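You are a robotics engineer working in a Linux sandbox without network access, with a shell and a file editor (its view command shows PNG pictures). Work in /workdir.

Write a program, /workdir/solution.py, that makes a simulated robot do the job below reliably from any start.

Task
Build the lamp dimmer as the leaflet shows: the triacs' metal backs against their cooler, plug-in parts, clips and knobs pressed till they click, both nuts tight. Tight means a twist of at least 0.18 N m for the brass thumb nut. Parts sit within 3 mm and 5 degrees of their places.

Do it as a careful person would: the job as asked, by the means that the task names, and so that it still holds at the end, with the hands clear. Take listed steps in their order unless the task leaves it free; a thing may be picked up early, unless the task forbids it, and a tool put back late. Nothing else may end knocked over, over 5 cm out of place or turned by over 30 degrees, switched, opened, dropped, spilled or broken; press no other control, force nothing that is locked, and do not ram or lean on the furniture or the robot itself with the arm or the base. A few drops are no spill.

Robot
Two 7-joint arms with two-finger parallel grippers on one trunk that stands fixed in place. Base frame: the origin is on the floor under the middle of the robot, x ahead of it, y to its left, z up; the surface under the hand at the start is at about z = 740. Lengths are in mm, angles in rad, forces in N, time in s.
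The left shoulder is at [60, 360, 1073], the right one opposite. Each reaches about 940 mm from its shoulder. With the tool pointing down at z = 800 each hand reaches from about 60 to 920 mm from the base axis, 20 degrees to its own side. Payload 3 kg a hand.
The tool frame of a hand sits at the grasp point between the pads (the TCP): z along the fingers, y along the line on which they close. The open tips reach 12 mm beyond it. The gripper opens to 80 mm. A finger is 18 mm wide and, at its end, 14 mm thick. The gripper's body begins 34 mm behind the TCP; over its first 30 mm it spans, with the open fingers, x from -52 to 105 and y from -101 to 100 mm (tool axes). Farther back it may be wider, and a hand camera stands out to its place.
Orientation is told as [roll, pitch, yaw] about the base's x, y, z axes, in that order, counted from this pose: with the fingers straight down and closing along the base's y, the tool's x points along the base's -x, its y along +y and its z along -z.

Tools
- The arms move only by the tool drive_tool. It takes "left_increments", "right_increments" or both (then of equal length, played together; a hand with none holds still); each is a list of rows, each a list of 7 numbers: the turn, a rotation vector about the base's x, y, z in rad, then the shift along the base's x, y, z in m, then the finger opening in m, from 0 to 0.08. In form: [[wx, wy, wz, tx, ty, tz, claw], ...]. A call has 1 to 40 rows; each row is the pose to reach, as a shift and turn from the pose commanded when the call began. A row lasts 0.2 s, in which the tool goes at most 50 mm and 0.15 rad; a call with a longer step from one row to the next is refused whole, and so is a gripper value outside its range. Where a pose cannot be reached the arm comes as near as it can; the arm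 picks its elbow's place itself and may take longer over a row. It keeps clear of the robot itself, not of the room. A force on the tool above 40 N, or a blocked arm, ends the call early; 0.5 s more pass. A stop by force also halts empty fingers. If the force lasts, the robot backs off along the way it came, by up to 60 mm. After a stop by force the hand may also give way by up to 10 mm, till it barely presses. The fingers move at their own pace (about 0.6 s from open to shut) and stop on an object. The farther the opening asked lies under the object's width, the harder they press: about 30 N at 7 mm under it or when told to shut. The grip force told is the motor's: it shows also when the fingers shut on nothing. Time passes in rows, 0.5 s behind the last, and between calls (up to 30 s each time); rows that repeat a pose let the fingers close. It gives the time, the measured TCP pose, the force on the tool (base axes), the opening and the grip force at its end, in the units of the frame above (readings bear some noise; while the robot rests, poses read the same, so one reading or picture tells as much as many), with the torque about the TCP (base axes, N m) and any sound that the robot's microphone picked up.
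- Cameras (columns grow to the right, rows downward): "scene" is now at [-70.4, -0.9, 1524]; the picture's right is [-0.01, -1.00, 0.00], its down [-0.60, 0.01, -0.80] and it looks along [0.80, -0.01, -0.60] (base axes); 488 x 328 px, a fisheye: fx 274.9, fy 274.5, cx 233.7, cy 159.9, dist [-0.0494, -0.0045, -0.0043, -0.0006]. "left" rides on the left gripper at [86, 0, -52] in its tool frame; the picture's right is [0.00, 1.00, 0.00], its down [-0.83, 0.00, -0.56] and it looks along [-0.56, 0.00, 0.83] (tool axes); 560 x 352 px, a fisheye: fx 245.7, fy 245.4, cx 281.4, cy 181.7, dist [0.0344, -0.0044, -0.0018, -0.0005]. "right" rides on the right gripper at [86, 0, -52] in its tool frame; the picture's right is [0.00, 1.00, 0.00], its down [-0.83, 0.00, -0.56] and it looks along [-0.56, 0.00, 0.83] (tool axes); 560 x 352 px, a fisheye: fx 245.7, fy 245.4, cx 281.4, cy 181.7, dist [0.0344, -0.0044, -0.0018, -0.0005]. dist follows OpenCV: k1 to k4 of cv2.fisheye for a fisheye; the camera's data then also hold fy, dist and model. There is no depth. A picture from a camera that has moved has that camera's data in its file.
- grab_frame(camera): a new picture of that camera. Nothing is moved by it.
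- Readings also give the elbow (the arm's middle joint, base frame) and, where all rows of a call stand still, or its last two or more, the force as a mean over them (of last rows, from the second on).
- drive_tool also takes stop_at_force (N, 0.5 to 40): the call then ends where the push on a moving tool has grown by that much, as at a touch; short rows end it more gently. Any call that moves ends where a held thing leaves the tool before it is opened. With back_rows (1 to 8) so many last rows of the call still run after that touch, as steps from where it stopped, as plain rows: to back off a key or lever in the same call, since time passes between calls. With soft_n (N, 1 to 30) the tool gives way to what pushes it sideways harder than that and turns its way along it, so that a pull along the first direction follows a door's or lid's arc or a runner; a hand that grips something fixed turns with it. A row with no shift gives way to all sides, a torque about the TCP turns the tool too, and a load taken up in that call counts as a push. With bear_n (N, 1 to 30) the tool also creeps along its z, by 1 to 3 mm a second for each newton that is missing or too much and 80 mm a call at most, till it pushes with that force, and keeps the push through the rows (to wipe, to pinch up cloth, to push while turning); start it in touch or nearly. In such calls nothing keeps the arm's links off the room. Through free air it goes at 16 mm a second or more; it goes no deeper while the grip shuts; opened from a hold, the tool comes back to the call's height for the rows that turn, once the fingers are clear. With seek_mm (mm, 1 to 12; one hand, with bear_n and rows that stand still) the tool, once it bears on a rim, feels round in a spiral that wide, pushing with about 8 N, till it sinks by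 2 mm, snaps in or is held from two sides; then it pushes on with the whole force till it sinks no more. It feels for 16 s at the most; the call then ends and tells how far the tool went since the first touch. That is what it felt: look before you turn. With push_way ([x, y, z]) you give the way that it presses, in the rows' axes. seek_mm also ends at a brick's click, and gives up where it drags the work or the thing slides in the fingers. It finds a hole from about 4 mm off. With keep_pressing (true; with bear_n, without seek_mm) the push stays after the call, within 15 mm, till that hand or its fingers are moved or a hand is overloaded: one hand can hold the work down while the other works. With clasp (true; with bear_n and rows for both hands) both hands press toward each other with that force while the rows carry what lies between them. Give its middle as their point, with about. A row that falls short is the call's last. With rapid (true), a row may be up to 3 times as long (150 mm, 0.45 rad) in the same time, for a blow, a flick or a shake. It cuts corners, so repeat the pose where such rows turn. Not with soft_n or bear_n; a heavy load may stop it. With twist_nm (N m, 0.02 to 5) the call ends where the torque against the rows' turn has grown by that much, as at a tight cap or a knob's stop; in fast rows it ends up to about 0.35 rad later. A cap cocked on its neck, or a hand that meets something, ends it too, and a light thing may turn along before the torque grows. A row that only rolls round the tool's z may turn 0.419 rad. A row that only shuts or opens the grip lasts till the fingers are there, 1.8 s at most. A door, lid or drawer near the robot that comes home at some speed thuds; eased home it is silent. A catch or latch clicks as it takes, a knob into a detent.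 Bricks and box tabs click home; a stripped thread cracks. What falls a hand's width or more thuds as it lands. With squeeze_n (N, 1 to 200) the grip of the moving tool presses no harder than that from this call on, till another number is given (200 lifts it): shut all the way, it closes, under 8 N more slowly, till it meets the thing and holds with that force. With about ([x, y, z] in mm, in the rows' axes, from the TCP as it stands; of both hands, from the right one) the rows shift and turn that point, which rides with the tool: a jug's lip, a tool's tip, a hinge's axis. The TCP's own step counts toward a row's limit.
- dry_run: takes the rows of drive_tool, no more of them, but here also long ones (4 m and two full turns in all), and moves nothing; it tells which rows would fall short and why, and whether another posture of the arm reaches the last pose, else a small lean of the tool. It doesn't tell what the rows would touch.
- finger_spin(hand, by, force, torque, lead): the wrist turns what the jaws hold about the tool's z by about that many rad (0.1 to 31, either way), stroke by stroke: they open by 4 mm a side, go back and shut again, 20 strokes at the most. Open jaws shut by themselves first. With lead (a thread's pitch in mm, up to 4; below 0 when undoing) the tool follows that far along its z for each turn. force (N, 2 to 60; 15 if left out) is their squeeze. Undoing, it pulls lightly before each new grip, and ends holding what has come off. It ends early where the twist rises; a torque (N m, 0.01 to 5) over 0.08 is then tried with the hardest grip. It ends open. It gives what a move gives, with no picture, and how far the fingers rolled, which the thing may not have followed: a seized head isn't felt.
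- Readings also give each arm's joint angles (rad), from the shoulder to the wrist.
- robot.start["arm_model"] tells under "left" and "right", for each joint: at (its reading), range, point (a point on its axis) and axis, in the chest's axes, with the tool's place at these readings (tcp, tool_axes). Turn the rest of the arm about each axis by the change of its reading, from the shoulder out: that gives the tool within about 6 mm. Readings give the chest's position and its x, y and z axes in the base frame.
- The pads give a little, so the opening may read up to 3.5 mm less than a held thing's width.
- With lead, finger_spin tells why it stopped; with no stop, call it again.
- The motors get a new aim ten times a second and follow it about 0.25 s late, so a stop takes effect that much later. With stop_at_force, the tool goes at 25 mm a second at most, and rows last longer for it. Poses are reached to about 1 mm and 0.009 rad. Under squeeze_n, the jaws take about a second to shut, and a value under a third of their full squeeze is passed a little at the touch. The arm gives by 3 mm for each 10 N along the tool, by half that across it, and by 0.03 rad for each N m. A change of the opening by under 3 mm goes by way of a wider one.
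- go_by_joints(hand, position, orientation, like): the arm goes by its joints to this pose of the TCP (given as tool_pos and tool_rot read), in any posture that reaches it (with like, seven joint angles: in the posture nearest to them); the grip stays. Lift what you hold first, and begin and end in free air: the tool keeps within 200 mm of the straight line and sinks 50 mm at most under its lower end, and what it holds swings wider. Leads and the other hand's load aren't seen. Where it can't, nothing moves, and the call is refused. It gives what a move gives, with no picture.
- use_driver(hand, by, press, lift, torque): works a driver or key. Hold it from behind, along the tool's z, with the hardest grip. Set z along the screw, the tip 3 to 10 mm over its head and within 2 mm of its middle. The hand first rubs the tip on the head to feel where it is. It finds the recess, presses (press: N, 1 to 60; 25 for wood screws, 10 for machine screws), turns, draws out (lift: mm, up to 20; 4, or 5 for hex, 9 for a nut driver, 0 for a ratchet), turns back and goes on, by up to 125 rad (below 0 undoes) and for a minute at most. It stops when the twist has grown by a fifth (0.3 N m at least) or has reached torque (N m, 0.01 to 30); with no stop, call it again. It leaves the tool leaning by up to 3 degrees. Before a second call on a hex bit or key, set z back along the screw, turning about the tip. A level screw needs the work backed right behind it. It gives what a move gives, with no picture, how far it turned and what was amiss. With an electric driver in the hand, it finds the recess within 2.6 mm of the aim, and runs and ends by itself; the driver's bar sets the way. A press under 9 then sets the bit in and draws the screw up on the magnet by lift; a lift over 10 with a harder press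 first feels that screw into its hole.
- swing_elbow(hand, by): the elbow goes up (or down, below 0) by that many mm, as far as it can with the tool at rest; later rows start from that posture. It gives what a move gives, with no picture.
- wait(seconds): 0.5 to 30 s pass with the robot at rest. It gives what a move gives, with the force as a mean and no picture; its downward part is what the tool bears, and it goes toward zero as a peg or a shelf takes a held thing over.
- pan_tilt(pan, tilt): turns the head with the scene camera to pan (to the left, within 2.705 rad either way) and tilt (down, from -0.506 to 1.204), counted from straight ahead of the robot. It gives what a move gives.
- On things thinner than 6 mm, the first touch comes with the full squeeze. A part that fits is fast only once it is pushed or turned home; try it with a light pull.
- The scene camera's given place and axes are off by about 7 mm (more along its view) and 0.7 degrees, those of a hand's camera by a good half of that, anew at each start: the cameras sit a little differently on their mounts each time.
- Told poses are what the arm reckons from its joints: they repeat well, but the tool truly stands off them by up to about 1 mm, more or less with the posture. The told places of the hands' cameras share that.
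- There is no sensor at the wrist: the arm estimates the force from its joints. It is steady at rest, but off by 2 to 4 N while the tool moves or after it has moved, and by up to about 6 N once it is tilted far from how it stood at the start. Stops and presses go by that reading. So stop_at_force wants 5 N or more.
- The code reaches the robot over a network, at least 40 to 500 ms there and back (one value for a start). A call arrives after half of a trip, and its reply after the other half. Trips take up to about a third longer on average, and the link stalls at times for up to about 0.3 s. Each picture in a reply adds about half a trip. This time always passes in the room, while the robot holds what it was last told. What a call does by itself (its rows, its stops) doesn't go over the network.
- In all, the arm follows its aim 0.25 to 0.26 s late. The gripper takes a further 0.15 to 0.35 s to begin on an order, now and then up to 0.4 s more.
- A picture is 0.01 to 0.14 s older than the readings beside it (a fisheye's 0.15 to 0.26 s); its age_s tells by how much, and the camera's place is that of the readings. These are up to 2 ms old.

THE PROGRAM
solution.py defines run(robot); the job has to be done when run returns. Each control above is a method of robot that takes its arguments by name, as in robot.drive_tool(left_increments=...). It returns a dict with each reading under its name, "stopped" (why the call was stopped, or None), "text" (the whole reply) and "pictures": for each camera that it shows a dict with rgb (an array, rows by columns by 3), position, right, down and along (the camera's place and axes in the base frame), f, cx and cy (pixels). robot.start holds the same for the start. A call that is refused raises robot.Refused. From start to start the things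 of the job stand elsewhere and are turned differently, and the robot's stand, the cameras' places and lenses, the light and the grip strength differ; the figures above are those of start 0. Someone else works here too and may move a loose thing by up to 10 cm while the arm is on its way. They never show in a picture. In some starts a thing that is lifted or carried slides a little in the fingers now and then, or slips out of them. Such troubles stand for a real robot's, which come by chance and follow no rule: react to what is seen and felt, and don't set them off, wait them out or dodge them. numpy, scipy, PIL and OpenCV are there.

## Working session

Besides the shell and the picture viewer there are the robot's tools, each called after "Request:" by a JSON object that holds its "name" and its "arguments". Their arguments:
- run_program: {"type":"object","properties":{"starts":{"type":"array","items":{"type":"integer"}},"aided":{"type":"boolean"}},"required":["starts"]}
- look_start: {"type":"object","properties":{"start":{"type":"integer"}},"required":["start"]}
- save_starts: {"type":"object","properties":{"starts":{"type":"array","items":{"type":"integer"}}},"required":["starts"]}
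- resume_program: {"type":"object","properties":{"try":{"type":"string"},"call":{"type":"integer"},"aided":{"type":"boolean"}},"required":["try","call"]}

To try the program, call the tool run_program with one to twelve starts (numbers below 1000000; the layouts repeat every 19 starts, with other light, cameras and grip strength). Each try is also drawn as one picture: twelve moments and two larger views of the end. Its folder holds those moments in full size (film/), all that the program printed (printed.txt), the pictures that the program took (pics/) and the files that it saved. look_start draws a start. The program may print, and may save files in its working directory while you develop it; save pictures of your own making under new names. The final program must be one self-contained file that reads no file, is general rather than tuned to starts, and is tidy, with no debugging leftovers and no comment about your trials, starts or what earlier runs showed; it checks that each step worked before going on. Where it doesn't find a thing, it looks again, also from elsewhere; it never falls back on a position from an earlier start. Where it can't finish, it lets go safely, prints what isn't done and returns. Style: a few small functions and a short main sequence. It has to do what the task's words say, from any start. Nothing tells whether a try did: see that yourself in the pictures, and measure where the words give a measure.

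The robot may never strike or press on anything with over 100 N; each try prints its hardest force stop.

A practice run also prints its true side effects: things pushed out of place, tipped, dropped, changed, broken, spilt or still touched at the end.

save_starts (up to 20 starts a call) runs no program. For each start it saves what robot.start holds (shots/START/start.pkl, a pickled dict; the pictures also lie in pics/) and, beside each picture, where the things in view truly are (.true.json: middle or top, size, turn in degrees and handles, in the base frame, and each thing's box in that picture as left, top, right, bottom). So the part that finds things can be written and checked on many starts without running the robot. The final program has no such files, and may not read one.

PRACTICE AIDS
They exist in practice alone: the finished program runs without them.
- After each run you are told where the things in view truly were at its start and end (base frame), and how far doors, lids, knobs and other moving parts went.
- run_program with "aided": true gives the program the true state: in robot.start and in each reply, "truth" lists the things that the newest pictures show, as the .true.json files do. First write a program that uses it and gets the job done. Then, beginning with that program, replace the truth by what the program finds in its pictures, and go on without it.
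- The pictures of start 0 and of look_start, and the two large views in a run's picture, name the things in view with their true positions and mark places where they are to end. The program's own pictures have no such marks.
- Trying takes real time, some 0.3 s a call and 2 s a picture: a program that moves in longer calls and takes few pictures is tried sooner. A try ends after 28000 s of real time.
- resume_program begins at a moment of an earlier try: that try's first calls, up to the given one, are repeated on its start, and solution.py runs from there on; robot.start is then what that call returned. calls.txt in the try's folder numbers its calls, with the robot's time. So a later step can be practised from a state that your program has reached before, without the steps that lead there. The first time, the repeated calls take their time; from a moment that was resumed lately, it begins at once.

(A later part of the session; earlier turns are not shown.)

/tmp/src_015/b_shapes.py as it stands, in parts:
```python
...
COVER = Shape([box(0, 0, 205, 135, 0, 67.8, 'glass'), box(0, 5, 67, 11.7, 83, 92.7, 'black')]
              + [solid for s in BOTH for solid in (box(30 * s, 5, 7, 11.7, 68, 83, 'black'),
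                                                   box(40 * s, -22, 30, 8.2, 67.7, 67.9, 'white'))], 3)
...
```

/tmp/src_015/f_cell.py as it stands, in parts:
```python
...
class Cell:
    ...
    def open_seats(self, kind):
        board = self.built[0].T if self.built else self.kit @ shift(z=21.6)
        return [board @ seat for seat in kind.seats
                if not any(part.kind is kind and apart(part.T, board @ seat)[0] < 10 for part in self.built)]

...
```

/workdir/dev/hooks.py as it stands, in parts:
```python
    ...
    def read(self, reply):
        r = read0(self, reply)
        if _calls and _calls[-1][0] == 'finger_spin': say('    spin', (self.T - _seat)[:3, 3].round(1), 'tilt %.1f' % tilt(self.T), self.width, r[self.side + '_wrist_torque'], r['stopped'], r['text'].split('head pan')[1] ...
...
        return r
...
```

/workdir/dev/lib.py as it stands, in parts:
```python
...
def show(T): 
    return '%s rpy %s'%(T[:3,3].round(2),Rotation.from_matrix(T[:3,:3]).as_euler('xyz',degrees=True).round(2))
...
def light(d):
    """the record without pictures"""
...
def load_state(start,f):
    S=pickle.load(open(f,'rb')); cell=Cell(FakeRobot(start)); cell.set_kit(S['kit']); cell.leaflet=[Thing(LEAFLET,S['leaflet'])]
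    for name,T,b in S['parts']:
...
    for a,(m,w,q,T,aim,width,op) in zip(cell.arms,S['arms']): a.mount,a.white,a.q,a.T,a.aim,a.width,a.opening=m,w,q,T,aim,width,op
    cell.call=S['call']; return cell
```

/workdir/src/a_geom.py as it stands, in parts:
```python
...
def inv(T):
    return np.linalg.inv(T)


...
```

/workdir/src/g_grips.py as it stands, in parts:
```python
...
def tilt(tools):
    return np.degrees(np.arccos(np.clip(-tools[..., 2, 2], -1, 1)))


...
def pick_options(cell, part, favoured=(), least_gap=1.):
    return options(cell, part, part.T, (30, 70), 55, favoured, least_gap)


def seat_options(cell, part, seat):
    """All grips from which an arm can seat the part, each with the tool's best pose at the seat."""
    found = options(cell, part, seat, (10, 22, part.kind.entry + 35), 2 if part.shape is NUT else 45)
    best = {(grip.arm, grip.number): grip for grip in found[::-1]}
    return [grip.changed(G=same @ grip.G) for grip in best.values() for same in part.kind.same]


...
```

```bash
cd /workdir; cat src/d_search.py src/e_arm.py src/f_cell.py
```

```text
# ---------------------------------------------------------------- finding by colours

def tones(rgb):
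    return np.log(np.maximum(rgb, 0) + .05) @ np.float32([[1 / 3, .5, -.25], [1 / 3, 0, .5], [1 / 3, -.5, -.25]])


def likeness(rgb):
    """The log likelihood of each colour under each material."""
    roots = np.zeros((len(TINT), 3, 3), np.float32)
    roots[:, [0, 1, 1, 2, 2, 2], [0, 0, 1, 0, 1, 2]] = SPREAD
    scale = inv(roots)
    off = (tones(rgb) @ scale.reshape(-1, 3).T).reshape(len(rgb), len(TINT), 3) - (scale @ tones(TINT)[..., None])[..., 0]
    return -4 * np.log1p(np.einsum('nck,nck->nc', off, off) / 5) - np.log(np.linalg.det(roots))


def gains(view, rays, things):
    """For a table of rays: the colours, how far the known things are, and how much better each material fits."""
    pixels = view.project(view.eye + rays)
    table, shown = view.colours(pixels), np.flatnonzero(view.shows(pixels))
    rgb = table.reshape(-1, 3)[shown]
    depth, gain = np.zeros(table.size // 3, np.float32), np.zeros((table.size // 3, len(TINT)), np.float32)
    depth[shown], known = cast(things + view.hands, view.eye, rays.reshape(-1, 3)[shown])
    flat = np.isin(known, (COLOUR['mat'], COLOUR['table']))
    light = np.median(rgb[flat].sum(1) / TINT[known[flat]].sum(1)) if flat.sum() > 200 else .75
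    likely = likeness(rgb / np.float32(np.clip(light, .6, 1.3)))
    anything, ground = (likely[:, [COLOUR[name] for name in names.split()]].max(1)
                        for names in ('unknown grey black slate white mat table', 'unknown mat table pink'))
    expected = np.where(known == COLOUR['unknown'], anything, np.maximum(likely[np.arange(len(known)), known], ground - 1.5))
    gain[shown] = np.clip(likely - expected[:, None], -3, 3)
    return table, depth, gain


def ridges(rgb):
    """The picture's edges as complex numbers: up to 1 in size, at twice the angle of the edge's normal."""
    tone = cv2.GaussianBlur(np.log(np.maximum(rgb, 0) + .15), None, .8)
    down, across = np.gradient(tone, axis=(0, 1))
    edge = ((across + 1j * down) ** 2).mean(-1).astype(np.complex64)
    size = np.abs(edge)
    return (edge / (size + .025 ** 2 + .5 * (cv2.dilate(size, np.ones((5, 5))) - size))).ravel()


def thin_lines(rgb, width):
    """A gain for pins, which may have any colour: how far each pixel stands out from those round it."""
    tone = np.clip(np.log(cv2.GaussianBlur(np.maximum(rgb, 0), None, .7) + .15) * 90 + 180, 0, 255).astype(np.uint8)
    apart_by = norm(tone - cv2.medianBlur(tone, int(width * 1.6) * 2 + 3).astype(np.float32))
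    return (np.clip(apart_by, 4, 20).ravel() - 8) * .8


class Patch:
    """The gains and the edges in a square cut out of a view round a place."""

    def __init__(self, view, centre, radius, things):
        far = norm(centre - view.eye)
        half = radius / np.sqrt(max(far ** 2 - radius ** 2, radius ** 2 / 3))
        self.size = int(np.clip(2 * half * view.focal[0], 16, 160))
        self.focal, self.weight = self.size / 2 / half, min(150 / far, 1.2) ** 2
        camera = shift(*view.eye) @ frame(centre - view.eye)
        grid = (np.arange(self.size) + .5 - self.size / 2) / self.focal
        rays = unit(np.stack([*np.meshgrid(grid, grid), np.ones((self.size, self.size))], -1))
        rgb, depth, self.gain = gains(view, rays @ camera[:3, :3].T, things)
        self.gain[:, COLOUR['pin']] = thin_lines(rgb, 1.6 * self.focal / far)
        self.depth, self.back, self.edges = (depth * rays[..., 2].ravel() + 2).astype(np.float32), inv(camera), ridges(rgb)

    def find(self, local, points):
        """Where the points show at each pose: as slopes and as pixels, and whether nothing known hides them."""
        x, y, z = turned(local, points) + local[:, :, 3].T[..., None]
        x, y = x / z, y / z
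        column, row = (np.clip(a * self.focal + self.size / 2, 0, self.size - 1).astype(np.int32) for a in (x, y))
        pixel = row * self.size + column
        return x, y, pixel, z < self.depth[pixel]

    def score(self, shape, poses, sharp):
        """For each pose: the gain summed over the area shown, the edges found along the rims shown, and that area."""
        local = (self.back @ poses)[:, :3].astype(np.float32)
        sight = ((-np.einsum('nc,nck->nk', local[:, :, 3], local[:, :, :3]) - shape.middle) @ SIGHTS.T).argmax(1)
        points, colours, shown = shape.skin
        _, _, pixel, free = self.find(local, points)
        area = shown[sight] * free
        total = np.einsum('ns,ns->n', area, self.gain.ravel()[pixel * len(TINT) + colours])
        if sharp:
            points, tangents, shown = shape.rims
            (x, y, pixel, free), (u, v, w) = self.find(local, points), turned(local, tangents)
            u, v, edge = u - x * w, v - y * w, self.edges[pixel]
            agree = ((v * v - u * u) * edge.real - 2 * u * v * edge.imag) / (u * u + v * v + 1e-9)
            total += sharp * np.einsum('ns,ns->n', shown[sight] * free, np.maximum(agree, 0) ** 2 - .25)
        return self.weight * np.array([total, area.sum(1)])


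def turned(local, vectors):
    return (local[:, :, :3].swapaxes(0, 1).reshape(-1, 3) @ vectors.T.astype(np.float32)).reshape(3, len(local), -1)


def fitness(shape, patches, poses, sharp=10):
    return sum(patch.score(shape, poses, sharp) for patch in patches) / sum(patch.weight for patch in patches)


def climb(shape, patches, poses, mm, degrees, prior=lambda poses: 0, keep=12, rounds=20):
    """Improves the best of some poses by random steps; returns them, best first, with their scores."""
    centre = shift(*shape.middle)
    score = fitness(shape, patches, poses, 0)[0] + prior(poses)
    for k, scale in enumerate(np.geomspace(1, .12, rounds)):
        best = np.argsort(-score)[:int(keep * max(1, 12 * .7 ** k))]
        poses, count = poses[best], max(6, 20 * keep // len(best))
        steps = RANDOM.normal(size=(len(poses), count, 6)) * np.repeat([mm, np.radians(degrees)], 3) * scale
        steps *= RANDOM.random(steps.shape) < .6
        steps[:, 0] = 0
        trials = (poses[:, None] @ centre @ nudge(steps.reshape(-1, 6)).reshape(-1, count, 4, 4) @ inv(centre)).reshape(-1, 4, 4)
        scores = (fitness(shape, patches, trials, 10 * (k > 1))[0] + prior(trials)).reshape(-1, count)
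        poses, score = trials[np.arange(len(poses)) * count + scores.argmax(1)], scores.max(1)
    return poses[np.argsort(-score)], np.sort(score)[::-1]


# ---------------------------------------------------------------- arms

DOWN = pose(axes=np.diag([-1., 1., -1.]))


class Arm:
    """One arm: its kinematics, its moves and its camera."""

    def __init__(self, robot, side):
        self.robot, self.side, self.sign = robot, side, 1 if side == 'left' else -1
        model, chest = robot.start['arm_model'][side], pose(robot.start['chest position'], np.array(robot.start['chest axes']).T)
        self.zero, self.limits = np.array(model['at']), np.array(model['range'])
        self.pivots, self.axes = apply(chest, np.array(model['point'])), unit(np.array(model['axis']) @ chest[:3, :3].T)
        self.rest = chest @ pose(model['tcp'], np.array(model['tool_axes']).T)
        self.cross = np.cross(np.eye(3), self.axes[:, None])
        self.held, self.grip, self.heard_pop = None, np.eye(4), False
        self.read(robot.start)
        self.aim, self.opening = self.T, self.width
        self.mount, self.white = inv(self.T) @ camera_pose(robot.start['pictures'][side]), np.ones(3)

    def read(self, reply):
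        def value(name):
            return np.array(reply[f'{self.side}_{name}'], float)
        self.reply, self.q, self.width = reply, value('joint angles'), float(value('width'))
        self.T = pose(value('tool_pos'), Rotation.from_euler('xyz', value('tool_rot')).as_matrix()) @ DOWN
        self.force, self.squeeze = value('ft_force'), float(value('grip_force'))
        self.heard_pop |= 'pop' in reply.get('heard', '')
        if self.held:
            self.held.T = self.T @ self.grip
        return reply

    def frames(self, q):
        """For rows of joint angles: the tool's poses, the joints' places and their axes."""
        angle = (q - self.zero)[..., None, None]
        steps = np.zeros(q.shape + (4, 4))
        steps[..., :3, :3] = np.eye(3) + np.sin(angle) * self.cross + (1 - np.cos(angle)) * (self.cross @ self.cross)
        steps[..., :3, 3], steps[..., 3, 3] = self.pivots - (steps[..., :3, :3] @ self.pivots[..., None])[..., 0], 1
        for k in range(1, 7):
            steps[:, k] = steps[:, k - 1] @ steps[:, k]
        turns = steps[..., :3, :3]
        return steps[:, 6] @ self.rest, (turns @ self.pivots[..., None])[..., 0] + steps[..., :3, 3], (turns @ self.axes[..., None])[..., 0]

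    def solve(self, poses, near=None):
        """Joint angles for each pose, with the elbow up, and a cost that is infinite out of reach."""
        seeds = np.array([[0, .3, 0, 1.8, 0, 1.2, roll] for roll in (-2.7, -.8, 1.1)])
        q = np.tile(seeds, (len(poses), 1)) if near is None else np.array(np.broadcast_to(near, (len(poses), 7)))
        goal = np.repeat(poses, len(q) // len(poses), 0)
        low, high = self.limits[:, 0] + .2, self.limits[:, 1] - .2
        low[3] = .7
        liked, stiff = np.array([0, 0, 0, 2, 0, 1.1, -.8]), np.array([.05, .02, 1, .02, .05, .05, .01])
        for damping in np.geomspace(.02, 2e-5, 22):
            tool, pivots, axes = self.frames(q)
            twist = np.cross(tool[:, :3, :3], goal[:, :3, :3], axis=1).sum(2) / 2
            miss = np.c_[(goal[:, :3, 3] - tool[:, :3, 3]) / 300, unit(twist) * np.radians(apart(tool, goal)[1])[:, None]]
            slopes = np.concatenate([np.cross(axes, tool[:, None, :3, 3] - pivots) / 300, axes], 2)
            over = q - np.clip(q, low + .15, high - .15)
            weight = damping * (stiff + .2 + 20 * (over != 0))
            pull = damping * (stiff * (liked - q) - 20 * over)
            step = np.linalg.solve(slopes @ slopes.swapaxes(1, 2) + weight[:, None] * np.eye(7),
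                                   slopes @ miss[..., None] + pull[..., None])[..., 0]
            q = np.clip(q + step * np.minimum(1, .5 / (np.abs(step).max(1, keepdims=True) + 1e-9)), low, high)
        mm, degrees = apart(self.frames(q)[0], goal)
        cost = np.abs(q[:, 2]) + .1 * np.abs(q - self.q).sum(1) + 3 * np.abs(q - np.clip(q, low + .25, high - .25)).sum(1)
        cost = np.where((mm < 1.5) & (degrees < .5), cost, np.inf).reshape(len(poses), -1)
        row, best = np.arange(len(poses)), cost.argmin(1)
        return q.reshape(len(poses), -1, 7)[row, best], cost[row, best]

    def links(self, q):
        """Poses of balls that cover the arm from the elbow to the wrist."""
        pivots = self.frames(q)[1]
        places = pivots[:, 3, None] + (pivots[:, 5] - pivots[:, 3])[:, None] * np.linspace(0, 1, 6)[:, None]
        return nudge(np.concatenate([places, 0 * places], 2).reshape(-1, 6))

    def body(self):
        """The hand and the arm as things."""
        return [Thing(hand(round(self.width * 2) / 2), self.T)] + [Thing(LINK, T) for T in self.links(self.q[None])]

    def room(self, q, things, limit=25., tools=None, load=True):
        """How far the hand, its load and the arm stay from the things at rows of joint angles."""
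        tools = self.frames(q)[0] if tools is None else tools
        gap = np.minimum(gaps(hand(round(self.width)), tools, things, limit),
                         gaps(LINK, self.links(q), things, limit).reshape(len(q), -1).min(1))
        if self.held and load:
            gap = np.minimum(gap, gaps(self.held.shape, tools @ self.grip, things, limit))
        return gap

    def swing(self, q, T=None, splits=3):
        """Goes to a posture by the joints; where that is refused, in shorter stretches and at last by rows."""
        way = np.linspace(self.q, q, 9)
        tools = self.frames(way)[0]
        T = tools[-1] if T is None else T
        with warnings.catch_warnings():
            warnings.simplefilter('ignore')
            angles = Rotation.from_matrix((T @ DOWN)[:3, :3]).as_euler('xyz')
        try:
            self.read(self.robot.go_by_joints(hand=self.side, position=T[:3, 3].tolist(),
                                              orientation=angles.tolist(), like=q.tolist()))
            self.aim = T
        except self.robot.Refused:
            if splits and np.abs(q - self.q).max() > .9:
                self.swing(way[4], None, splits - 1)
                return self.swing(q, T, splits - 1)
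            self.move(*tools[1:-1], T, pace=30, rest=1)
        if self.reply['stopped'] or apart(self.T, T)[0] > 10:
            self.aim = self.T
            raise Trouble(f'the {self.side} arm did not get there: {self.reply["stopped"] or "it fell short"}')

    def move(self, *poses, opening=None, pace=35., rest=0, **options):
        """Drives the tool along straight lines through the poses; returns the reply."""
        self.opening = self.opening if opening is None else float(np.clip(opening, 0, 80))
        start, path = self.aim, [self.aim]
        for T in poses:
            last = path[-1]
            spin = Rotation.from_matrix(T[:3, :3] @ last[:3, :3].T).as_rotvec()
            count = int(max(norm(T[:3, 3] - last[:3, 3]) / pace, norm(spin) / .12)) + 1
            path += [pose(last[:3, 3] + (T[:3, 3] - last[:3, 3]) * k, Rotation.from_rotvec(spin * k).as_matrix() @ last[:3, :3])
                     for k in np.arange(1, count + 1) / count]
        rows = [[*Rotation.from_matrix(T[:3, :3] @ start[:3, :3].T).as_rotvec().tolist(),
                 *((T[:3, 3] - start[:3, 3]) / 1000).tolist(), self.opening / 1000]
                for T in (path[1:] or path) + path[-1:] * rest]
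        if len(rows) > 40:
            raise Trouble('the way is too long for one move')
        reply = self.read(self.robot.drive_tool(**{f'{self.side}_increments': rows}, **options))
        gave_way = reply['stopped'] or 'bear_n' in options or 'soft_n' in options or apart(self.T, path[-1])[0] > 8
        self.aim = self.T if gave_way else path[-1]
        return reply

    def steer(self, T, **options):
        """Goes straight to a pose and takes up what the arm falls short of it."""
        for _ in range(3):
            self.move(T @ inv(self.T) @ self.aim, pace=15, rest=1, **options)
            mm, degrees = apart(self.T, T)
            if self.reply['stopped'] or mm < .2 and degrees < .3:
                break
        return self.reply

    def look(self, hands):
        picture = self.robot.grab_frame(camera=self.side)['pictures'][self.side]
        view = View(picture, self.T @ self.mount, hands, self.white)
        view.arm, view.tool = self, self.T
        return view


def camera_pose(picture):
    u, _, v = np.linalg.svd(np.array([picture['right'], picture['down'], picture['along']]).T)
    return pose(picture['position'], u @ v)


# ---------------------------------------------------------------- the work place

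class Cell:
    """The two arms and all that is known to stand on the bench."""

    def __init__(self, robot):
        self.robot, self.arms = robot, [Arm(robot, 'left'), Arm(robot, 'right')]
        self.kit, self.ground = np.eye(4), None
        self.fixed, self.leaflet, self.built, self.loose = [], [], [], []

    def set_kit(self, T):
        self.kit, self.fixed = T, [Thing(shape, T) for shape in (KIT, TABLE, WALL, *HOLDERS)]

    def things(self, *left_out):
        return [t for t in self.fixed + self.leaflet + self.built + self.loose if t not in left_out]

    def open_seats(self, kind):
        board = self.built[0].T if self.built else self.kit @ shift(z=21.6)
        return [board @ seat for seat in kind.seats
                if not any(part.kind is kind and apart(part.T, board @ seat)[0] < 10 for part in self.built)]

    def other(self, arm):
        return self.arms[1 - self.arms.index(arm)]

    def obstacles(self, arm):
        return self.things(arm.held) + self.other(arm).body()

    def look(self, arm):
        return arm.look(arm.body()[:1] + self.other(arm).body())

    def home(self, arm):
        return shift(430, 350 * arm.sign, 1030) @ DOWN

    def is_parked(self, arm):
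        return norm((arm.T - self.home(arm))[:2, 3]) < 10 and arm.T[2, 3] > 1020

    def park(self, arm):
        if not self.is_parked(arm):
            self.travel(arm, self.home(arm))

    def travel(self, arm, T, q=None):
        """Takes the hand through free air to a pose, by a way that is clear; a parked arm makes way for it."""
        if q is None:
            q, cost = (a[0] for a in arm.solve(T[None]))
            if np.isinf(cost):
                raise Trouble(f'a pose is out of reach of the {arm.side} arm')
        other = self.other(arm)
        if self.is_parked(other) and other.T[2, 3] < 1200 and arm.room(np.linspace(arm.q, q, 9), other.body(), 50).min() < 50:
            self.travel(other, shift(z=370) @ self.home(other))
        things = self.obstacles(arm)
        first, last = arm.room(np.array([arm.q, q]), things, 18)
        for route in self.routes(arm, T, q) if last > -1 else []:
            stops = [arm.q, *route, q]
            path = np.vstack([np.linspace(a, b, int(np.abs(b - a) @ [40, 40, 25, 30, 12, 12, 6]) + 2) for a, b in zip(stops, stops[1:])])
            places = arm.frames(path)[0][:, :3, 3]
            needed = np.minimum(first + np.clip(norm(places - places[0]) - 15, 0, None) / 12,
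                                last + np.clip(norm(places - places[-1]) - 15, 0, None) / 12)
            if (arm.room(path, things, 18) >= np.minimum(needed, 18) - 1.5).all():
                for stop in route:
                    arm.swing(stop)
                return arm.swing(q, T)
        raise Trouble(f'no clear way for the {arm.side} arm')

    def routes(self, arm, T, q):
        """Lists of stops on the way, from the straight way to wide detours."""
        yield []
        home = arm.solve(self.home(arm)[None])[0][0]
        for lift, back, away in ((70, 0, 0), (0, 0, 70), (140, 40, 0), (60, 120, 0), (80, 0, 120), (220, 100, 0)):
            raised = [shift(*unit(arm.pivots[0, :2] - P[:2, 3]) * back, lift) @ P @ shift(z=-away) for P in (arm.T, T)]
            first, last = arm.solve(np.array(raised), np.array([arm.q, q]))[0]
            yield from ([first], [last], [first, last], [first, home, last])

    def viewpoint(self, arm, target, near, seen=(), along=(0, 0, 0), avoid=()):
        """A pose from which the camera sees the target points well, unlike the views seen, and along a line."""
        centre = target.mean(0)
        tools = VIEW_TURNS.copy()
        sight = (tools @ arm.mount)[:, :3, :3] @ VIEW_SPOTS[:, :, None]
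        distance = VIEW_RANGES * near
        tools[:, :3, 3] = centre - sight[..., 0] * distance[:, None] - tools[:, :3, :3] @ arm.mount[:3, 3]
        cost = 2.5 * np.log(VIEW_RANGES) + apart(tools, arm.T)[1] / 150 + 2 * (1 - VIEW_SPOTS[:, 2]) + (1 + tools[:, 2, 2])
        cost -= 4 * np.abs(sight[..., 0] @ along)
        for view in seen:
            cost += 4 * np.clip((sight[..., 0] @ unit(centre - view.eye)) ** 2 - .35, 0, 1)
        eyes = np.repeat((tools @ arm.mount)[:, :3, 3], len(target), 0)
        rays = np.tile(target, (len(tools), 1)) - eyes
        hidden = cast(self.obstacles(arm), eyes, unit(rays))[0] < norm(rays) - 2
        cost += 5 * hidden.reshape(len(tools), -1).mean(1)
        things, best = self.obstacles(arm) + list(avoid), (np.inf,)
        for chunk in np.array_split(np.argsort(cost), len(cost) // 60):
            chunk = chunk[gaps(hand(round(arm.width)), tools[chunk], things, 20) >= 20] if cost[chunk[0]] + 1.5 < best[0] else []
            if len(chunk):
                q, strain = arm.solve(tools[chunk])
                strain += (45 - arm.room(q, self.other(arm).body(), 45)) / 12
                total = np.where(arm.room(q, things, 20) >= 18, cost[chunk] + strain, np.inf)
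                if total.min() < best[0]:
                    best = total.min(), tools[chunk[total.argmin()]], q[total.argmin()]
        if np.isinf(best[0]):
            raise Trouble('no place to look from')
        return best[1:]


VIEW_TURNS, VIEW_SPOTS, VIEW_RANGES = (np.array(column) for column in zip(*[
    (turn('z', yaw) @ turn('y', pitch) @ DOWN, unit(np.array([across, down, 1])), far)
    for yaw in range(0, 360, 30) for pitch in (-35, -15, 5, 25) for across in (-.5, 0, .5) for down in (-.35, .05)
    for far in (1, 1.25, 1.55, 1.9, 2.3, 2.8)]))


# ---------------------------------------------------------------- first look round

def ground_map(views, T, xs, ys, value):
    """The mean over the views of a value of the colours, on a grid in the plane z = 0 of a frame."""
    points = apply(T, np.stack([*np.meshgrid(xs, ys, indexing='ij'), np.zeros((len(xs), len(ys)))], -1))
    total, count = 0, 1e-3
    for view in views:
        pixels = view.project(points)
        total, count = total + value(view.colours(pixels)) * view.shows(pixels), count + view.shows(pixels)
    return total / count


def blueness(rgb):
    return np.clip(np.log((np.abs(rgb[..., 2]) + 8) / (np.abs(rgb[..., 0]) + 8)), -.3, .7)


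def find_pale(views, T, xs, ys, yaws, outside):
    """The pose, in a plane, at which pale turns into the table's blue along an outline.

    outside(points) tells how far points lie outside of the outline."""
    blue = cv2.GaussianBlur(ground_map(views, T, xs, ys, blueness).astype(np.float32), None, 1.5)
    grid = np.stack(np.meshgrid(np.arange(-420., 421, 4), np.arange(-420., 421, 4), indexing='ij'), -1)
    best = []
    for yaw in yaws:
        far = outside(grid @ turn('z', yaw)[:2, :2])
        rim = np.sign(far) * (np.abs(far) < 26)
        answer = cv2.filter2D(blue - blue.mean(), -1, rim.astype(np.float32), borderType=cv2.BORDER_CONSTANT)
        i, j = np.unravel_index(answer.argmax(), answer.shape)
        best.append((answer.max(), xs[i], ys[j], yaw))
    _, x, y, yaw = max(best)
    return T @ shift(x, y) @ turn('z', yaw)


def find_kit(views):
    return find_pale(views, shift(z=748), np.arange(150., 1200, 4), np.arange(-750., 750, 4), range(-114, -65, 3),
                     lambda p: (np.abs(p) - [380, 150]).max(-1))


def find_leaflet(views, kit):
    return find_pale(views, kit @ shift(z=-8), np.arange(-500., 500, 4), np.arange(156., 480, 4), range(-30, 31, 2),
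                     lambda p: np.maximum(np.abs(p[..., 0]) - 210, -p[..., 1]) + 99 * (p[..., 1] > 50))


def balance(cell, arm, views):
    """Scales the camera's colours so that the mat is white."""
    points = apply(cell.kit, np.array([(x, y, 0.) for x in range(-360, 361, 15) for y in range(-135, 136, 15) if abs(x) > 130 or abs(y) > 95]))
    seen = np.vstack([view.colours(view.project(points)[None])[0][view.shows(view.project(points))] for view in views])
    light = np.argsort(seen.sum(1))[int(.5 * len(seen)):int(.9 * len(seen))]
    arm.white = np.median(seen[light], 0)
    for view in views:
        view.rgb /= arm.white.astype(np.float32)


def centre_on_pads(arm, views):
    """Shifts the camera's mount till the pads fall on what is dark in all its pictures."""
    steps = np.array(list(itertools.product(np.arange(-15, 15.1, 1.5), repeat=3)))
    score = 0
    for view in views:
        pads = Thing(view.hands[0].shape, np.eye(4))
        camera, view.T = view.T, arm.mount
        point, _, normal, contrast = outline(view, pads, [], 80)
        view.T = camera
        pixels = view.pixels(apply(inv(arm.mount), point) - steps[:, None])
        light = View.colours(view, (pixels + 2 * normal)).mean(-1) - View.colours(view, (pixels - 2 * normal)).mean(-1)
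        score = score + np.clip(light, -.3, .3) @ np.sign(contrast.mean(1))
    arm.mount = arm.mount @ shift(*steps[score.argmax()])


def calibrate(cell, views):
    """Finds the kit's pose and how the cameras sit, from the edges of the kit and of the fingers."""
    def placed(step):
        return cell.kit @ nudge(step[:6]), [arm.mount @ nudge(s) for arm, s in zip(cell.arms, step[6:].reshape(2, 6))]

    def sights(step):
        (kit, mounts), rows = placed(step), []
        for view in views:
            camera, kit_things = view.tool @ mounts[cell.arms.index(view.arm)], [Thing(KIT, kit), Thing(TABLE, kit)]
            rows += [(view, camera, kit_things[0], kit_things[1:] + view.hands), (view, camera, view.hands[0], kit_things)]
        return rows

    for spread, reaches in (([10, 10, 1, 1e-6, 1e-6, .03] + ([1.5] * 3 + [.01] * 3) * 2, (12, 9, 6, 4)),
                            ([3, 3, 1, 1e-6, 1e-6, .01] + ([2] * 3 + [.01] * 3) * 2, (3, 3, 2, 2))):
        step, evidence = adjust(sights, spread, reaches)
        kit, (cell.arms[0].mount, cell.arms[1].mount) = placed(step)
        cell.set_kit(kit)
    for view in views:
        view.T = view.tool @ view.arm.mount
    return evidence.mean()


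def sweep(cell, arm, shifted=0):
    """Pictures from above of the arm's half of the bench, with the fingers at several openings."""
    cell.park(cell.other(arm))
    views = []
    for x, y, yaw, opening in ((360, -210, 0, 80), (380, -50, 0, 80), (200, -40, 0, 55), (170, -210, 0, 55),
                               (0, -150, 0, 30), (110, -20, 75, 80)):
        eye = apply(cell.kit, np.array([[-arm.sign * (x + shifted), y + shifted, 225.]]))[0]
        tools = np.array([turn('z', -arm.sign * yaw) @ turn('y', pitch) @ DOWN for pitch in (8, 0, -8, -16, -24)])
        tools[:, :3, 3] = eye - tools[:, :3, :3] @ arm.mount[:3, 3]
        q, cost = arm.solve(tools)
        good = np.flatnonzero(np.isfinite(cost) & (arm.room(q, cell.obstacles(arm)) > 15))
        if len(good):
            if abs(opening - arm.opening) > 1:
                arm.move(opening=opening)
            cell.travel(arm, tools[good[0]], q[good[0]])
            views.append(cell.look(arm))
    return views


def get_bearings(cell):
    """Finds the kit and calibrates the cameras; returns pictures of the whole bench."""
    start = cell.robot.start['pictures']
    first = [View(picture, camera_pose(picture), [], np.ones(3)) for picture in start.values()]
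    cell.set_kit(find_kit(first))
    cell.leaflet = [Thing(LEAFLET, cell.kit @ shift(x, 180, -8)) for x in (-400, 0, 400)]
    views = []
    for arm in cell.arms:
        own = sweep(cell, arm)
        balance(cell, arm, own)
        centre_on_pads(arm, own)
        views += own
    if calibrate(cell, views) < .3:
        raise Trouble('the kit is not where the pictures seemed to show it')
    cell.leaflet, cell.ground = [Thing(LEAFLET, find_leaflet(views, cell.kit))], Ground(cell.kit)
    return views
```

```bash
cd /workdir; cat dev/lib.py dev/hooks.py dev/build.py dev/ed.py dev/tightset.py dev/evaltight.py; ls runs/015_start15 | head -30
```

```text
import sys,os,glob,json,pickle,time
os.chdir('/workdir'); sys.path.insert(0,'/workdir/dev')
import util
from util import save,sheet
from PIL import Image
for _f in sorted(glob.glob('/workdir/src/*.py')): exec(compile(open(_f).read(),_f,'exec'),globals())
np.set_printoptions(precision=2,suppress=True,linewidth=170)
def oldviews(d):
    import ba
    P=ba.loadrun(d); cal=pickle.load(open(d+'/cal.pkl','rb')) if os.path.exists(d+'/cal.pkl') else None
    V=[]
    for p in P:
        q=ba.fix(p,cal[p['cam']]) if cal else p
        v=View(p,pose(q['position'],util.camR(q)),[Thing(hand(round(p["w"]*2)/2),pose(p["tp"],p["tR"]))],(150,150,140)); v.name=p['name']; v.cam=p['cam']; v.tool=pose(p['tp'],p['tR']); v.w=p['w']
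        v.told=pose(p['position'],util.camR(p))
        V.append(v)
    return V
def draw(view,things,others=(),s=3,crop=None,gamma=.7,res=False):
    im=(255*np.clip(view.rgb*.6,0,1)**gamma).astype(np.uint8)
    im=cv2.resize(im,None,fx=s,fy=s,interpolation=cv2.INTER_CUBIC)
    for t in things:
        pt,px,n,c=outline(view,t,[o for o in list(things)+list(others) if o is not t]+view.hands,3000)
        for p in px: cv2.circle(im,tuple(np.round(((p+.5)*s-.5)*16).astype(int)),10,(255,0,255),-1,cv2.LINE_AA,4)
    if crop is not None:
        if isinstance(crop,(int,float)):
            c=view.project(things[0].middle); crop=(c[0]-crop,c[1]-crop,c[0]+crop,c[1]+crop)
        x0,y0,x1,y1=[int(a*s) for a in crop]; im=np.pad(im,((900,900),(900,900),(0,0)))[y0+900:y1+900,x0+900:x1+900]
    return im
def show(T): 
    return '%s rpy %s'%(T[:3,3].round(2),Rotation.from_matrix(T[:3,:3]).as_euler('xyz',degrees=True).round(2))
def fit_dims(build,p,frames,views,others,reaches=(5,4,3,3,2,2,2),spread=2.,spacing=1.5,extra=None):
    """build(**p) -> solids; frames: one pose per view (or one for all); fits all entries of p"""
    p=dict(p); keys=list(p)
    if isinstance(frames,np.ndarray) and frames.ndim==2: frames=[frames]*len(views)
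    for r in reaches:
        S=build(**p); sh=[Shape([s],spacing) for s in S]; idx=[i for i,s in enumerate(S) if not s.faint]
        D=[]
        for k in keys:
            S2=build(**{**p,k:p[k]+.05}); d=[]
            for a,b in zip(S,S2):
                A=np.eye(4); A[:3]=np.linalg.lstsq(np.c_[a.corners,np.ones(len(a.corners))],b.corners,rcond=None)[0].T; d.append((A-np.eye(4))/.05)
            D.append(d)
        D=np.array(D); whole=Shape(S)
        def sights(step):
            A=np.eye(4)+np.tensordot(step,D,1)
            return [(v,v.T,Thing(sh[i],F@A[i]),[Thing(whole,F)]+others+v.hands) for v,F in zip(views,frames) for i in idx]
        st,e=adjust(sights,np.ones(len(keys))*spread,(r,))
        for k,s in zip(keys,st): p[k]+=s
    print({k:round(float(v),2) for k,v in p.items()},'ev %.2f n %d'%(e.mean(),len(e)))
    return p
class _A: pass
def unpack(d):
    v=View(dict(rgb=d['rgb'],f=d['focal'][0],fy=d['focal'][1],cx=d['centre'][0],cy=d['centre'][1],dist=d['bend'][:-1][::-1]),d['T'],[Thing(LINK if isinstance(w,str) else hand(round(w*2)/2),T) for w,T in d['hands']],d['white'])
    v.tool=d['tool']; v.side=d['side']; return v
def collected(d):
    D=pickle.load(open(d+'/views.pkl','rb')); D['survey']=[unpack(v) for v in D['survey']]; D['close']=[(t,[unpack(v) for v in s]) for t,s in D['close']]
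    D['fixed']=[Thing(s,D['kit']) for s in (KIT,TABLE,WALL,*HOLDERS)]; return D
NAMES={'dimmer board':'board','dimmer cover':'cover','triac cooler':'cooler','power triac':'triac','spring clip':'clip','ring choke':'choke','plug-in fuse':'fuse','mains capacitor':'capacitor','brass thumb nut':'nut','dimmer knob':'knob'}
RUNS=['runs/009_start2']+['runs/010_start%d'%s for s in (0,3,7,9,12,16,20,32)]
def tilt_yaw(T): return np.degrees(np.arccos(np.clip(T[2,2],-1,1))),np.degrees(np.arctan2(T[1,0],T[0,0]))

def stream(f):
    f=open(f,'rb')
    while True:
        try: yield pickle.load(f)
        except (EOFError,pickle.UnpicklingError): return
def unmeta(m):
    k,T=m
    return Part(KINDS[k],T) if isinstance(k,str) else Thing([KIT,TABLE,WALL,LEAFLET,LINK,*HOLDERS][k],T) if isinstance(k,int) else Thing(hand(round(k*2)/2),T)
def cases(d,want=lambda c:True):
    rec=open(d+'/record.bin','rb')
    for c in stream(d+'/cases.bin'):
        c['kind']=c['part'] and c['part'][0]
        if not want(c): continue
        V=[]
        for m in c['views']:
            rec.seek(m['at']); v=View(pickle.load(rec)[2]['pictures'][m['side']],m['T'],[unmeta(h) for h in m['hands']],m['white']); v.tool=m['tool']; v.side=m['side']; V.append(v)
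        c['views']=V; c['things']=[unmeta(t) for t in c['things']]; c['part']=c['part'] and unmeta(c['part']); c['kit']=c['things'][0].T
        yield c
def terr(p,truth):
    c=[t for t in truth or [] if NAMES.get(t['name'])==p.kind.name]
    if not c: return np.full(3,np.nan),np.nan
    t=min(c,key=lambda t:norm(p.middle-t['centre'])); return np.array(t['centre'])-p.middle,tilt_yaw(p.T)[0]-t['tilt']
class FakeRobot:
    class Refused(Exception): pass
    def __init__(s,start): s.start=start
def light(d):
    """the record without pictures"""
    f=d+'/light.pkl'
    if not os.path.exists(f):
        L=stream(d+'/record.bin'); start=next(L); out=[]
        for name,kw,r in L:
            if not isinstance(r,str): r.pop('pictures',None)
            out.append((name,kw,r))
        pickle.dump((start,out),open(f,'wb'))
    return pickle.load(open(f,'rb'))
def load_state(start,f):
    S=pickle.load(open(f,'rb')); cell=Cell(FakeRobot(start)); cell.set_kit(S['kit']); cell.leaflet=[Thing(LEAFLET,S['leaflet'])]
    for name,T,b in S['parts']:
        p=Part(KINDS[name],T); (cell.built if b else cell.loose).append(p)
    for a,(m,w,q,T,aim,width,op) in zip(cell.arms,S['arms']): a.mount,a.white,a.q,a.T,a.aim,a.width,a.opening=m,w,q,T,aim,width,op
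    cell.call=S['call']; return cell


_log = open('log.txt', 'w')
def say(*a):
    print('[%d]' % len(_calls), *a, file=_log, flush=True)
def _truth(part):
    names = dict(board='dimmer board', cover='dimmer cover', cooler='triac cooler', triac='power triac', clip='spring clip', choke='ring choke', fuse='plug-in fuse', capacitor='mains capacitor', nut='brass thumb nut', knob='dimmer knob')
    r = _calls[-1][2] if _calls and not isinstance(_calls[-1][2], str) else {}
    c = [t for t in r.get('truth') or [] if t['name'] == names[part.kind.name]]
    if not c: return ''
    t = min(c, key=lambda t: norm(part.middle - t['centre']))
    return ' true %s tilt %d/%d' % ((np.array(t['centre']) - part.middle).round(1).tolist(), t['tilt'], round(np.degrees(np.arccos(np.clip(part.T[2, 2], -1, 1)))))
def _hook():
    import sys, os, pickle
    g = globals(); count = [0]
    def overlay(view, things, others, size=240):
        p = things[0]; c = view.project(p.middle); r = float(min(170, p.shape.radius * 1.7 * 245 / norm(view.eye - p.middle)))
        k = size / 2 / r; M = np.array([[k, 0, size / 2 - k * c[0]], [0, k, size / 2 - k * c[1]]])
        im = (255 * np.clip(cv2.warpAffine(view.rgb, M, (size, size), flags=cv2.INTER_CUBIC) * .7, 0, 1) ** .7).astype(np.uint8)
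        for t, col in zip(things, [(255, 0, 255), (0, 255, 255), (255, 255, 0)]):
            for q in outline(view, t, [o for o in list(things) + list(others) if o is not t] + view.hands, 300)[1]:
                cv2.circle(im, tuple(np.round((M @ np.r_[q, 1]) * 16).astype(int)), 7, col, -1, cv2.LINE_AA, 4)
        return im
    def snap(name, part, views, things):
        from PIL import Image
        os.makedirs('ov', exist_ok=True); count[0] += 1
        extra = [t for t in things if t.shape is BOARD and norm(t.middle - part.middle) < 130]
        ims = [overlay(v, [part] + extra, things) for v in views[-3:]]
        txt = '%d %s %s %.1f/%.2f' % (count[0], name, part.kind.name[:5], part.colour_fit, part.edge_fit)
        cv2.putText(ims[0], txt, (3, 14), 0, .45, (255, 255, 0))
        Image.fromarray(np.hstack(ims)).save('ov/%03d_%s_%s.png' % (count[0], name, part.kind.name)); return txt
    cases = open('cases.bin', 'wb')
    shapes = {id(s): k for k, s in enumerate([KIT, TABLE, WALL, LEAFLET, LINK, *HOLDERS])}
    def meta(t):
        return (t.kind.name if isinstance(t, Part) else shapes[id(t.shape)] if id(t.shape) in shapes else float(np.ptp([s.corners[:, 1].mean() for s in t.shape.solids[:8:4]]) - 9.2), t.T.copy())
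    def case(what, caller, part, views, things, args, result):
        pickle.dump(dict(n=count[0], what=what, caller=caller, part=part and meta(part), things=[meta(t) for t in things], args=args, result=result,
                         truth=_calls[-1][2].get('truth'), views=[dict(at=v.at, T=v.T, white=v.arm.white, side=v.arm.side, tool=v.tool, hands=[meta(t) for t in v.hands]) for v in views]), cases); cases.flush()
    look0 = Arm.look
    def look(self, hands):
        v = look0(self, hands); v.at = _calls[-1][1]; return v
    Arm.look = look
    def wrap(name):
        def deco(f):
            old = g[name]
            g[name] = lambda *a, **k: f(old, sys._getframe(1).f_code.co_name, *a, **k)
        return deco
    @wrap('track')
    def _(old, caller, part, views, things, *a, **k):
        r = old(part, views, things, *a, **k)
        say('   %s moved %.1f mm %.1f deg%s' % (snap(caller, r, views, things), norm(r.middle - part.middle), apart(r.T, part.T)[1], _truth(r)))
        case('track', caller, part, views, things, a, r.T); return r
    @wrap('discover')
    def _(old, caller, guess, views, things, prior):
        r = old(guess, views, things, prior)
        if caller != 'spot': say('   %s %s%s' % (snap('study', r[0], views, things), [round(p.score) for p in r], _truth(r[0]))); case('study', caller, guess, views, things, (), r[0].T)
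        return r
    @wrap('plan')
    def _(old, caller, cell, part, places):
        o = old(cell, part, places)
        if not o: say('  NO PLAN'); return o
        a, b = o
        say('  plan %.1f+%.1f %s w%d/%d tilt %.0f %s' % (a.cost, b.cost, a.arm.side, a.width, a.opening, tilt(a.tool), a.G[:3, 3].round()) + (' -> %s w%d' % (b.arm.side, b.width) if b.arm is not a.arm else '') + ' place tilt %.0f %s' % (tilt(b.tool), b.G[:3, 3].round()))
        return o
    @wrap('survey')
    def _(old, caller, cell, *a):
        old(cell, *a); case('survey', caller, None, a[0], cell.fixed + cell.leaflet + cell.built, (), [meta(p) for p in cell.loose]); say('SURVEY', ' '.join('%s(%d,%d)' % (p.kind.name[:4], *apply(inv(cell.kit), p.middle[None])[0, :2]) for p in cell.loose))
    @wrap('build_in')
    def _(old, caller, cell, kind):
        say(kind.name.upper(), '[', 't=%d' % next((c[2]['time'] for c in _calls[::-1] if not isinstance(c[2], str) and 'time' in c[2]), 0), ']')
        pickle.dump(dict(call=len(_calls), kit=cell.kit, leaflet=cell.leaflet[0].T, parts=[(p.kind.name, p.T, p in cell.built) for p in cell.built + cell.loose],
                         arms=[(a.mount, a.white, a.q, a.T, a.aim, a.width, a.opening) for a in cell.arms]), open('state_%02d.pkl' % len(cell.built), 'wb'))
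        old(cell, kind)
    @wrap('seat_part')
    def _(old, caller, cell, part, views, seat):
        g['_seat'] = seat; old(cell, part, views, seat)
    @wrap('remedies')
    def _(old, caller, cell, part, views):
        r = old(cell, part, views)
        say('  remedies', ' '.join('%.1f:%s' % (c[0], c[2].kind.name if c[1] is set_aside else (inv(cell.kit)[:3, :3] @ c[5][:3, 3])[:2].round().astype(int).tolist()) for c in sorted(r, key=lambda c: c[0])[:6])); return r
    @wrap('shove')
    def _(old, caller, cell, part, arm, tool, step):
        m = part.middle; old(cell, part, arm, tool, step)
        say('  shove', arm.side, (inv(cell.kit)[:3, :3] @ step[:3, 3]).round(), 'h %.1f tilt %d went %.0f' % ((tool @ shift(z=12.1))[2, 3] - cell.kit[2, 3], tilt(tool), norm(part.middle - m)))
    @wrap('push')
    def _(old, caller, arm, depth, force):
        z = arm.T[2, 3]; r = old(arm, depth, force)
        say('    push %d N went %.1f of %.1f' % (force, z - arm.T[2, 3], depth), 'off %s' % (arm.held.T - _seat)[:3, 3].round(1) if arm.held else '', 'F', arm.force.round(), 'w', arm.width, 'stop' if arm.reply['stopped'] else '', arm.reply.get('heard', '')); return r
    @wrap('height_in_seat')
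    def _(old, caller, part, seat):
        r = old(part, seat)
        if caller in ('put_in', 'insert'): say('  misfit', (part.T - seat)[:3, 3].round(1), apart(part.T @ part.kind.same, seat)[1].min().round(1), r)
        return r
    @wrap('insert')
    def _(old, caller, cell, arm, eyes, seat):
        if len(eyes) < 2: say('  NO WATCHER')
        return old(cell, arm, eyes, seat)
    swing0 = Arm.swing
    def swing(self, q, T=None, splits=3):
        n = len(_calls)
        try: return swing0(self, q, T, splits)
        finally:
            if splits == 3 and len(_calls) > n + 1: say('    refused', self.side, ' '.join('x' if c[1] is None else c[0][0] for c in _calls[n:]), 'dq %.2f' % np.abs(self.q - q).max())
    Arm.swing = swing
    @wrap('grasp')
    def _(old, caller, cell, part, grip, *a):
        try: old(cell, part, grip, *a)
        finally: say('  grasp w %.1f of %d F %s g %.0f' % (grip.arm.width, grip.width, grip.arm.force.round(), grip.arm.squeeze))
    for name in 'shake_off put_down press_home tighten clear_hands hand_over'.split():
        @wrap(name)
        def _(old, caller, *a, name=name):
            say('  --', name); return old(*a)
    move0 = Arm.move
    def move(self, *a, **k):
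        r = move0(self, *a, **k)
        if 'bear_n' in k: say('    bear', k, 'off %s' % (self.held.T - _seat)[:3, 3].round(1) if self.held else '', self.force.round(), r['text'].split('head pan')[1].splitlines()[1:])
        return r
    Arm.move = move
    read0 = Arm.read
    def read(self, reply):
        r = read0(self, reply)
        if _calls and _calls[-1][0] == 'finger_spin': say('    spin', (self.T - _seat)[:3, 3].round(1), 'tilt %.1f' % tilt(self.T), self.width, r[self.side + '_wrist_torque'], r['stopped'], r['text'].split('head pan')[1].splitlines()[1:])
        elif r.get('heard') and r['heard'] != 'snap': say('    HEARD', r['heard'])
        return r
    Arm.read = read
    def init(self, *a):
        Exception.__init__(self, *a); say('TROUBLE', *a)
    Trouble.__init__ = init
_hook()
run = recorded(run)
import sys,glob,os
os.chdir('/workdir')
s=''.join(open(f).read() for f in sorted(glob.glob('src/*.py')))
if len(sys.argv)>1: s+=open('dev/record.py').read()+''.join(open('dev/'+f+'.py').read() for f in sys.argv[1:])
open('solution.py','w').write(s); compile(s,'solution.py','exec'); print(len(s.splitlines()),'lines')
import os; os.chdir('/workdir')
def sub(f,a,b):
    f='src/'+f+'.py' if '/' not in f else f
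    s=open(f).read(); assert s.count(a)==1,(f,a,s.count(a)); open(f,'w').write(s.replace(a,b))
def between(f,a,b,new):
    f='src/'+f+'.py' if '/' not in f else f
    s=open(f).read(); i=s.index(a); j=s.index(b,i) if b else len(s); open(f,'w').write(s[:i]+new+s[j:])
exec(open('/workdir/dev/lib.py').read())
import re
out=[]
for r in sorted(glob.glob('runs/01[3-9]_*')):
    L=open(r+'/log.txt').read().splitlines(); ns=[]
    for i,l in enumerate(L):
        m='NO PLAN' in l and re.search(r'\]\s+(\d+) study',L[i-1])
        if m: ns.append(int(m.group(1)))
    for c in stream(r+'/cases.bin'):
        if c['what']=='study' and c['n'] in ns:
            if any(o['run']==r and norm(o['T'][:3,3]-c['result'][:3,3])<6 for o in out): continue
            out.append(dict(run=r,n=c['n'],kind=c['part'][0],T=c['result'],things=c['things']))
start=light('runs/014_start0')[0]; start.pop('truth',None)
pickle.dump((start,out),open('dev/tight.pkl','wb')); print(len(out))
exec(open('/workdir/dev/lib.py').read())
start,S=pickle.load(open('dev/tight.pkl','rb'))
def tight(c):
    cell=Cell(FakeRobot(start)); th=[unmeta(t) for t in c['things']]; cell.set_kit(th[0].T); cell.leaflet=[t for t in th if t.shape is LEAFLET]
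    p=Part(KINDS[c['kind']],c['T']); parts=[t for t in th if isinstance(t,Part)]
    board=[t for t in parts if t.shape is BOARD][0]
    cell.built=[t for t in parts if t is board or any(apart(t.T,board.T@s)[0]<1 for s in t.kind.seats)]
    cell.loose=[t for t in parts if t not in cell.built]+[p]
    return cell,p
if __name__=='__main__':
  for c in S:
    if c['kind']=='nut' or not any(k in c['run']+' ' for k in sys.argv[1:] or ['']): continue
    cell,p=tight(c); t=time.time(); seats=np.array(cell.open_seats(p.kind))
    o=plan(cell,p,seat_options(cell,p,seats[apart(p.T,seats)[0].argmin()])); t1=time.time()-t; r=[] if o else remedies(cell,p,None)
    print(c['run'][5:],c['n'],c['kind'],apply(inv(cell.kit),p.middle[None])[0].round(),'plan %.1f w%d'%(o[0].cost,o[0].width) if o else ' '.join('%.1f:%s' % (c[0], c[2].kind.name if c[1] is set_aside else (inv(cell.kit)[:3, :3] @ c[5][:3, 3])[:2].round().astype(int).tolist()) for c in sorted(r, key=lambda c: c[0])[:5]),'%.0f/%.0fs'%(t1,time.time()-t-t1),flush=True)
calls.txt
cases.bin
film
film.png
light.pkl
log.txt
ov
pics
printed.txt
record.bin
solution.py
state_00.pkl
state_01.pkl
state_02.pkl
state_03.pkl
state_04.pkl
state_05.pkl
state_06.pkl
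state_07.pkl
state_08.pkl
```

```bash
cd /workdir; export OMP_NUM_THREADS=1 OPENBLAS_NUM_THREADS=1; cat > /tmp/t1.py <<'E'
exec(open('/workdir/dev/lib.py').read())
start=light('runs/015_start15')[0]
cell=load_state(start,'runs/015_start15/state_08.pkl')
print('kit',show(cell.kit))
for p in cell.loose: print(p.kind.name, show(inv(cell.kit)@p.T), p.middle)
cov=[p for p in cell.loose if p.shape is COVER][0]
seat=cell.open_seats(cov.kind)[0]
print('seat',show(seat))
P=pick_options(cell,cov)
print(len(P))
for g in P[:12]: print(g.arm.side,g.width,'%.1f'%g.cost,'tilt %.0f'%tilt(g.tool),g.number,show(g.G))
S=seat_options(cell,cov,seat)
print(len(S))
for g in sorted(S,key=lambda g:g.cost)[:12]: print(g.arm.side,g.width,'%.1f'%g.cost,'tilt %.0f'%tilt(g.tool),g.number,show(g.G))
print({(g.arm.side,g.width) for g in S})
E
python3 /tmp/t1.py; ls shots | head -30; ls runs/015_start15/film
```

```text
kit [755.04  15.26 747.72] rpy [  0.    -0.   -89.92]
cover [-297.63  124.51   -2.44] rpy [   3.33    1.49 -173.31] [881.64 314.59 791.54]
capacitor [ -38.91 -127.74    6.15] rpy [  91.6     1.38 -157.55] [632.22  56.05 753.72]
nut [ 297.65 -111.19   -0.37] rpy [-0.54  2.09 91.67] [ 644.56 -282.47  754.85]
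capacitor [-238.35   -0.48    4.94] rpy [ 88.74  -0.65 -26.2 ] [749.36 255.99 752.78]
nut [ 423.65 -142.34   -8.28] rpy [ 3.8   1.26 -6.57] [ 612.8  -408.7   746.92]
knob [-241.72  -49.59    0.12] rpy [ 0.28  0.43 68.23] [705.14 256.85 756.29]
knob [-196.91  -46.86    0.16] rpy [ 0.42  0.58 84.04] [707.97 212.03 756.33]
fuse [-141.77  128.65    4.69] rpy [ -86.74    0.62 -163.24] [878.8  155.81 752.69]
seat [754.67  15.38 760.2 ] rpy [  0.18  -0.1  -89.85]
37
left 67 3.6 tilt 7 2001 [-0.    6.46 89.25] rpy [-180.   10.   90.]
left 67 3.8 tilt 17 1962 [-0.    8.01 89.26] rpy [180. -20. -90.]
left 67 3.8 tilt 17 1961 [-0.    8.01 89.26] rpy [180.  20.  90.]
left 67 3.9 tilt 7 2011 [-0.   10.39 88.56] rpy [-180.   10.   90.]
left 67 3.9 tilt 17 1952 [ 0.    4.25 90.63] rpy [180. -20. -90.]
left 67 4.0 tilt 7 1999 [-0.    7.15 93.19] rpy [-180.   10.   90.]
left 67 4.0 tilt 17 1951 [ 0.    4.25 90.63] rpy [180.  20.  90.]
left 67 4.0 tilt 7 2002 [-0.    6.46 89.25] rpy [180. -10. -90.]
left 67 4.0 tilt 17 1959 [-0.    9.37 93.02] rpy [180.  20.  90.]
left 67 4.0 tilt 27 1918 [-0.    9.4  88.63] rpy [180. -30. -90.]
left 67 4.1 tilt 27 1917 [-0.    9.4  88.63] rpy [180.  30.  90.]
left 67 4.1 tilt 7 1989 [ 0.    2.52 89.95] rpy [-180.   10.   90.]
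1547
right 12 1.4 tilt 10 1066 [-3.71  5.   89.99] rpy [180.  10.   0.]
right 12 1.5 tilt 10 1054 [ 0.35  5.   89.98] rpy [180.  10.   0.]
right 12 1.5 tilt 10 1028 [ 9.16  5.   93.9 ] rpy [180.  10.   0.]
right 12 1.5 tilt 10 1052 [ 1.04  5.   93.92] rpy [180.  10.   0.]
right 12 1.5 tilt 10 1042 [ 4.41  5.   89.97] rpy [180.  10.   0.]
left 12 1.5 tilt 0 851 [-0.   5.  88.6] rpy [180.   0. 180.]
right 12 1.5 tilt 10 1040 [ 5.1   5.   93.91] rpy [180.  10.   0.]
left 12 1.6 tilt 10 637 [ 3.71  5.   89.99] rpy [180.  10. 180.]
left 12 1.6 tilt 10 661 [-4.41  5.   89.97] rpy [180.  10. 180.]
left 12 1.6 tilt 0 837 [ 4.   5.  92.6] rpy [180.   0. 180.]
left 12 1.6 tilt 0 849 [-0.   5.  92.6] rpy [180.   0. 180.]
right 12 1.6 tilt 20 1220 [ 9.79  5.   91.52] rpy [180.  20.   0.]
{('left', np.int64(67)), ('right', np.int64(67)), ('right', np.int64(12)), ('left', np.int64(12))}
0
1
10
11
12
13
14
15
16
17
18
2
3
4
5
6
7
8
9
00_0s.png
01_24s.png
02_94s.png
03_120s.png
04_159s.png
05_222s.png
06_279s.png
07_399s.png
08_497s.png
09_618s.png
10_953s.png
11_1007s.png
```

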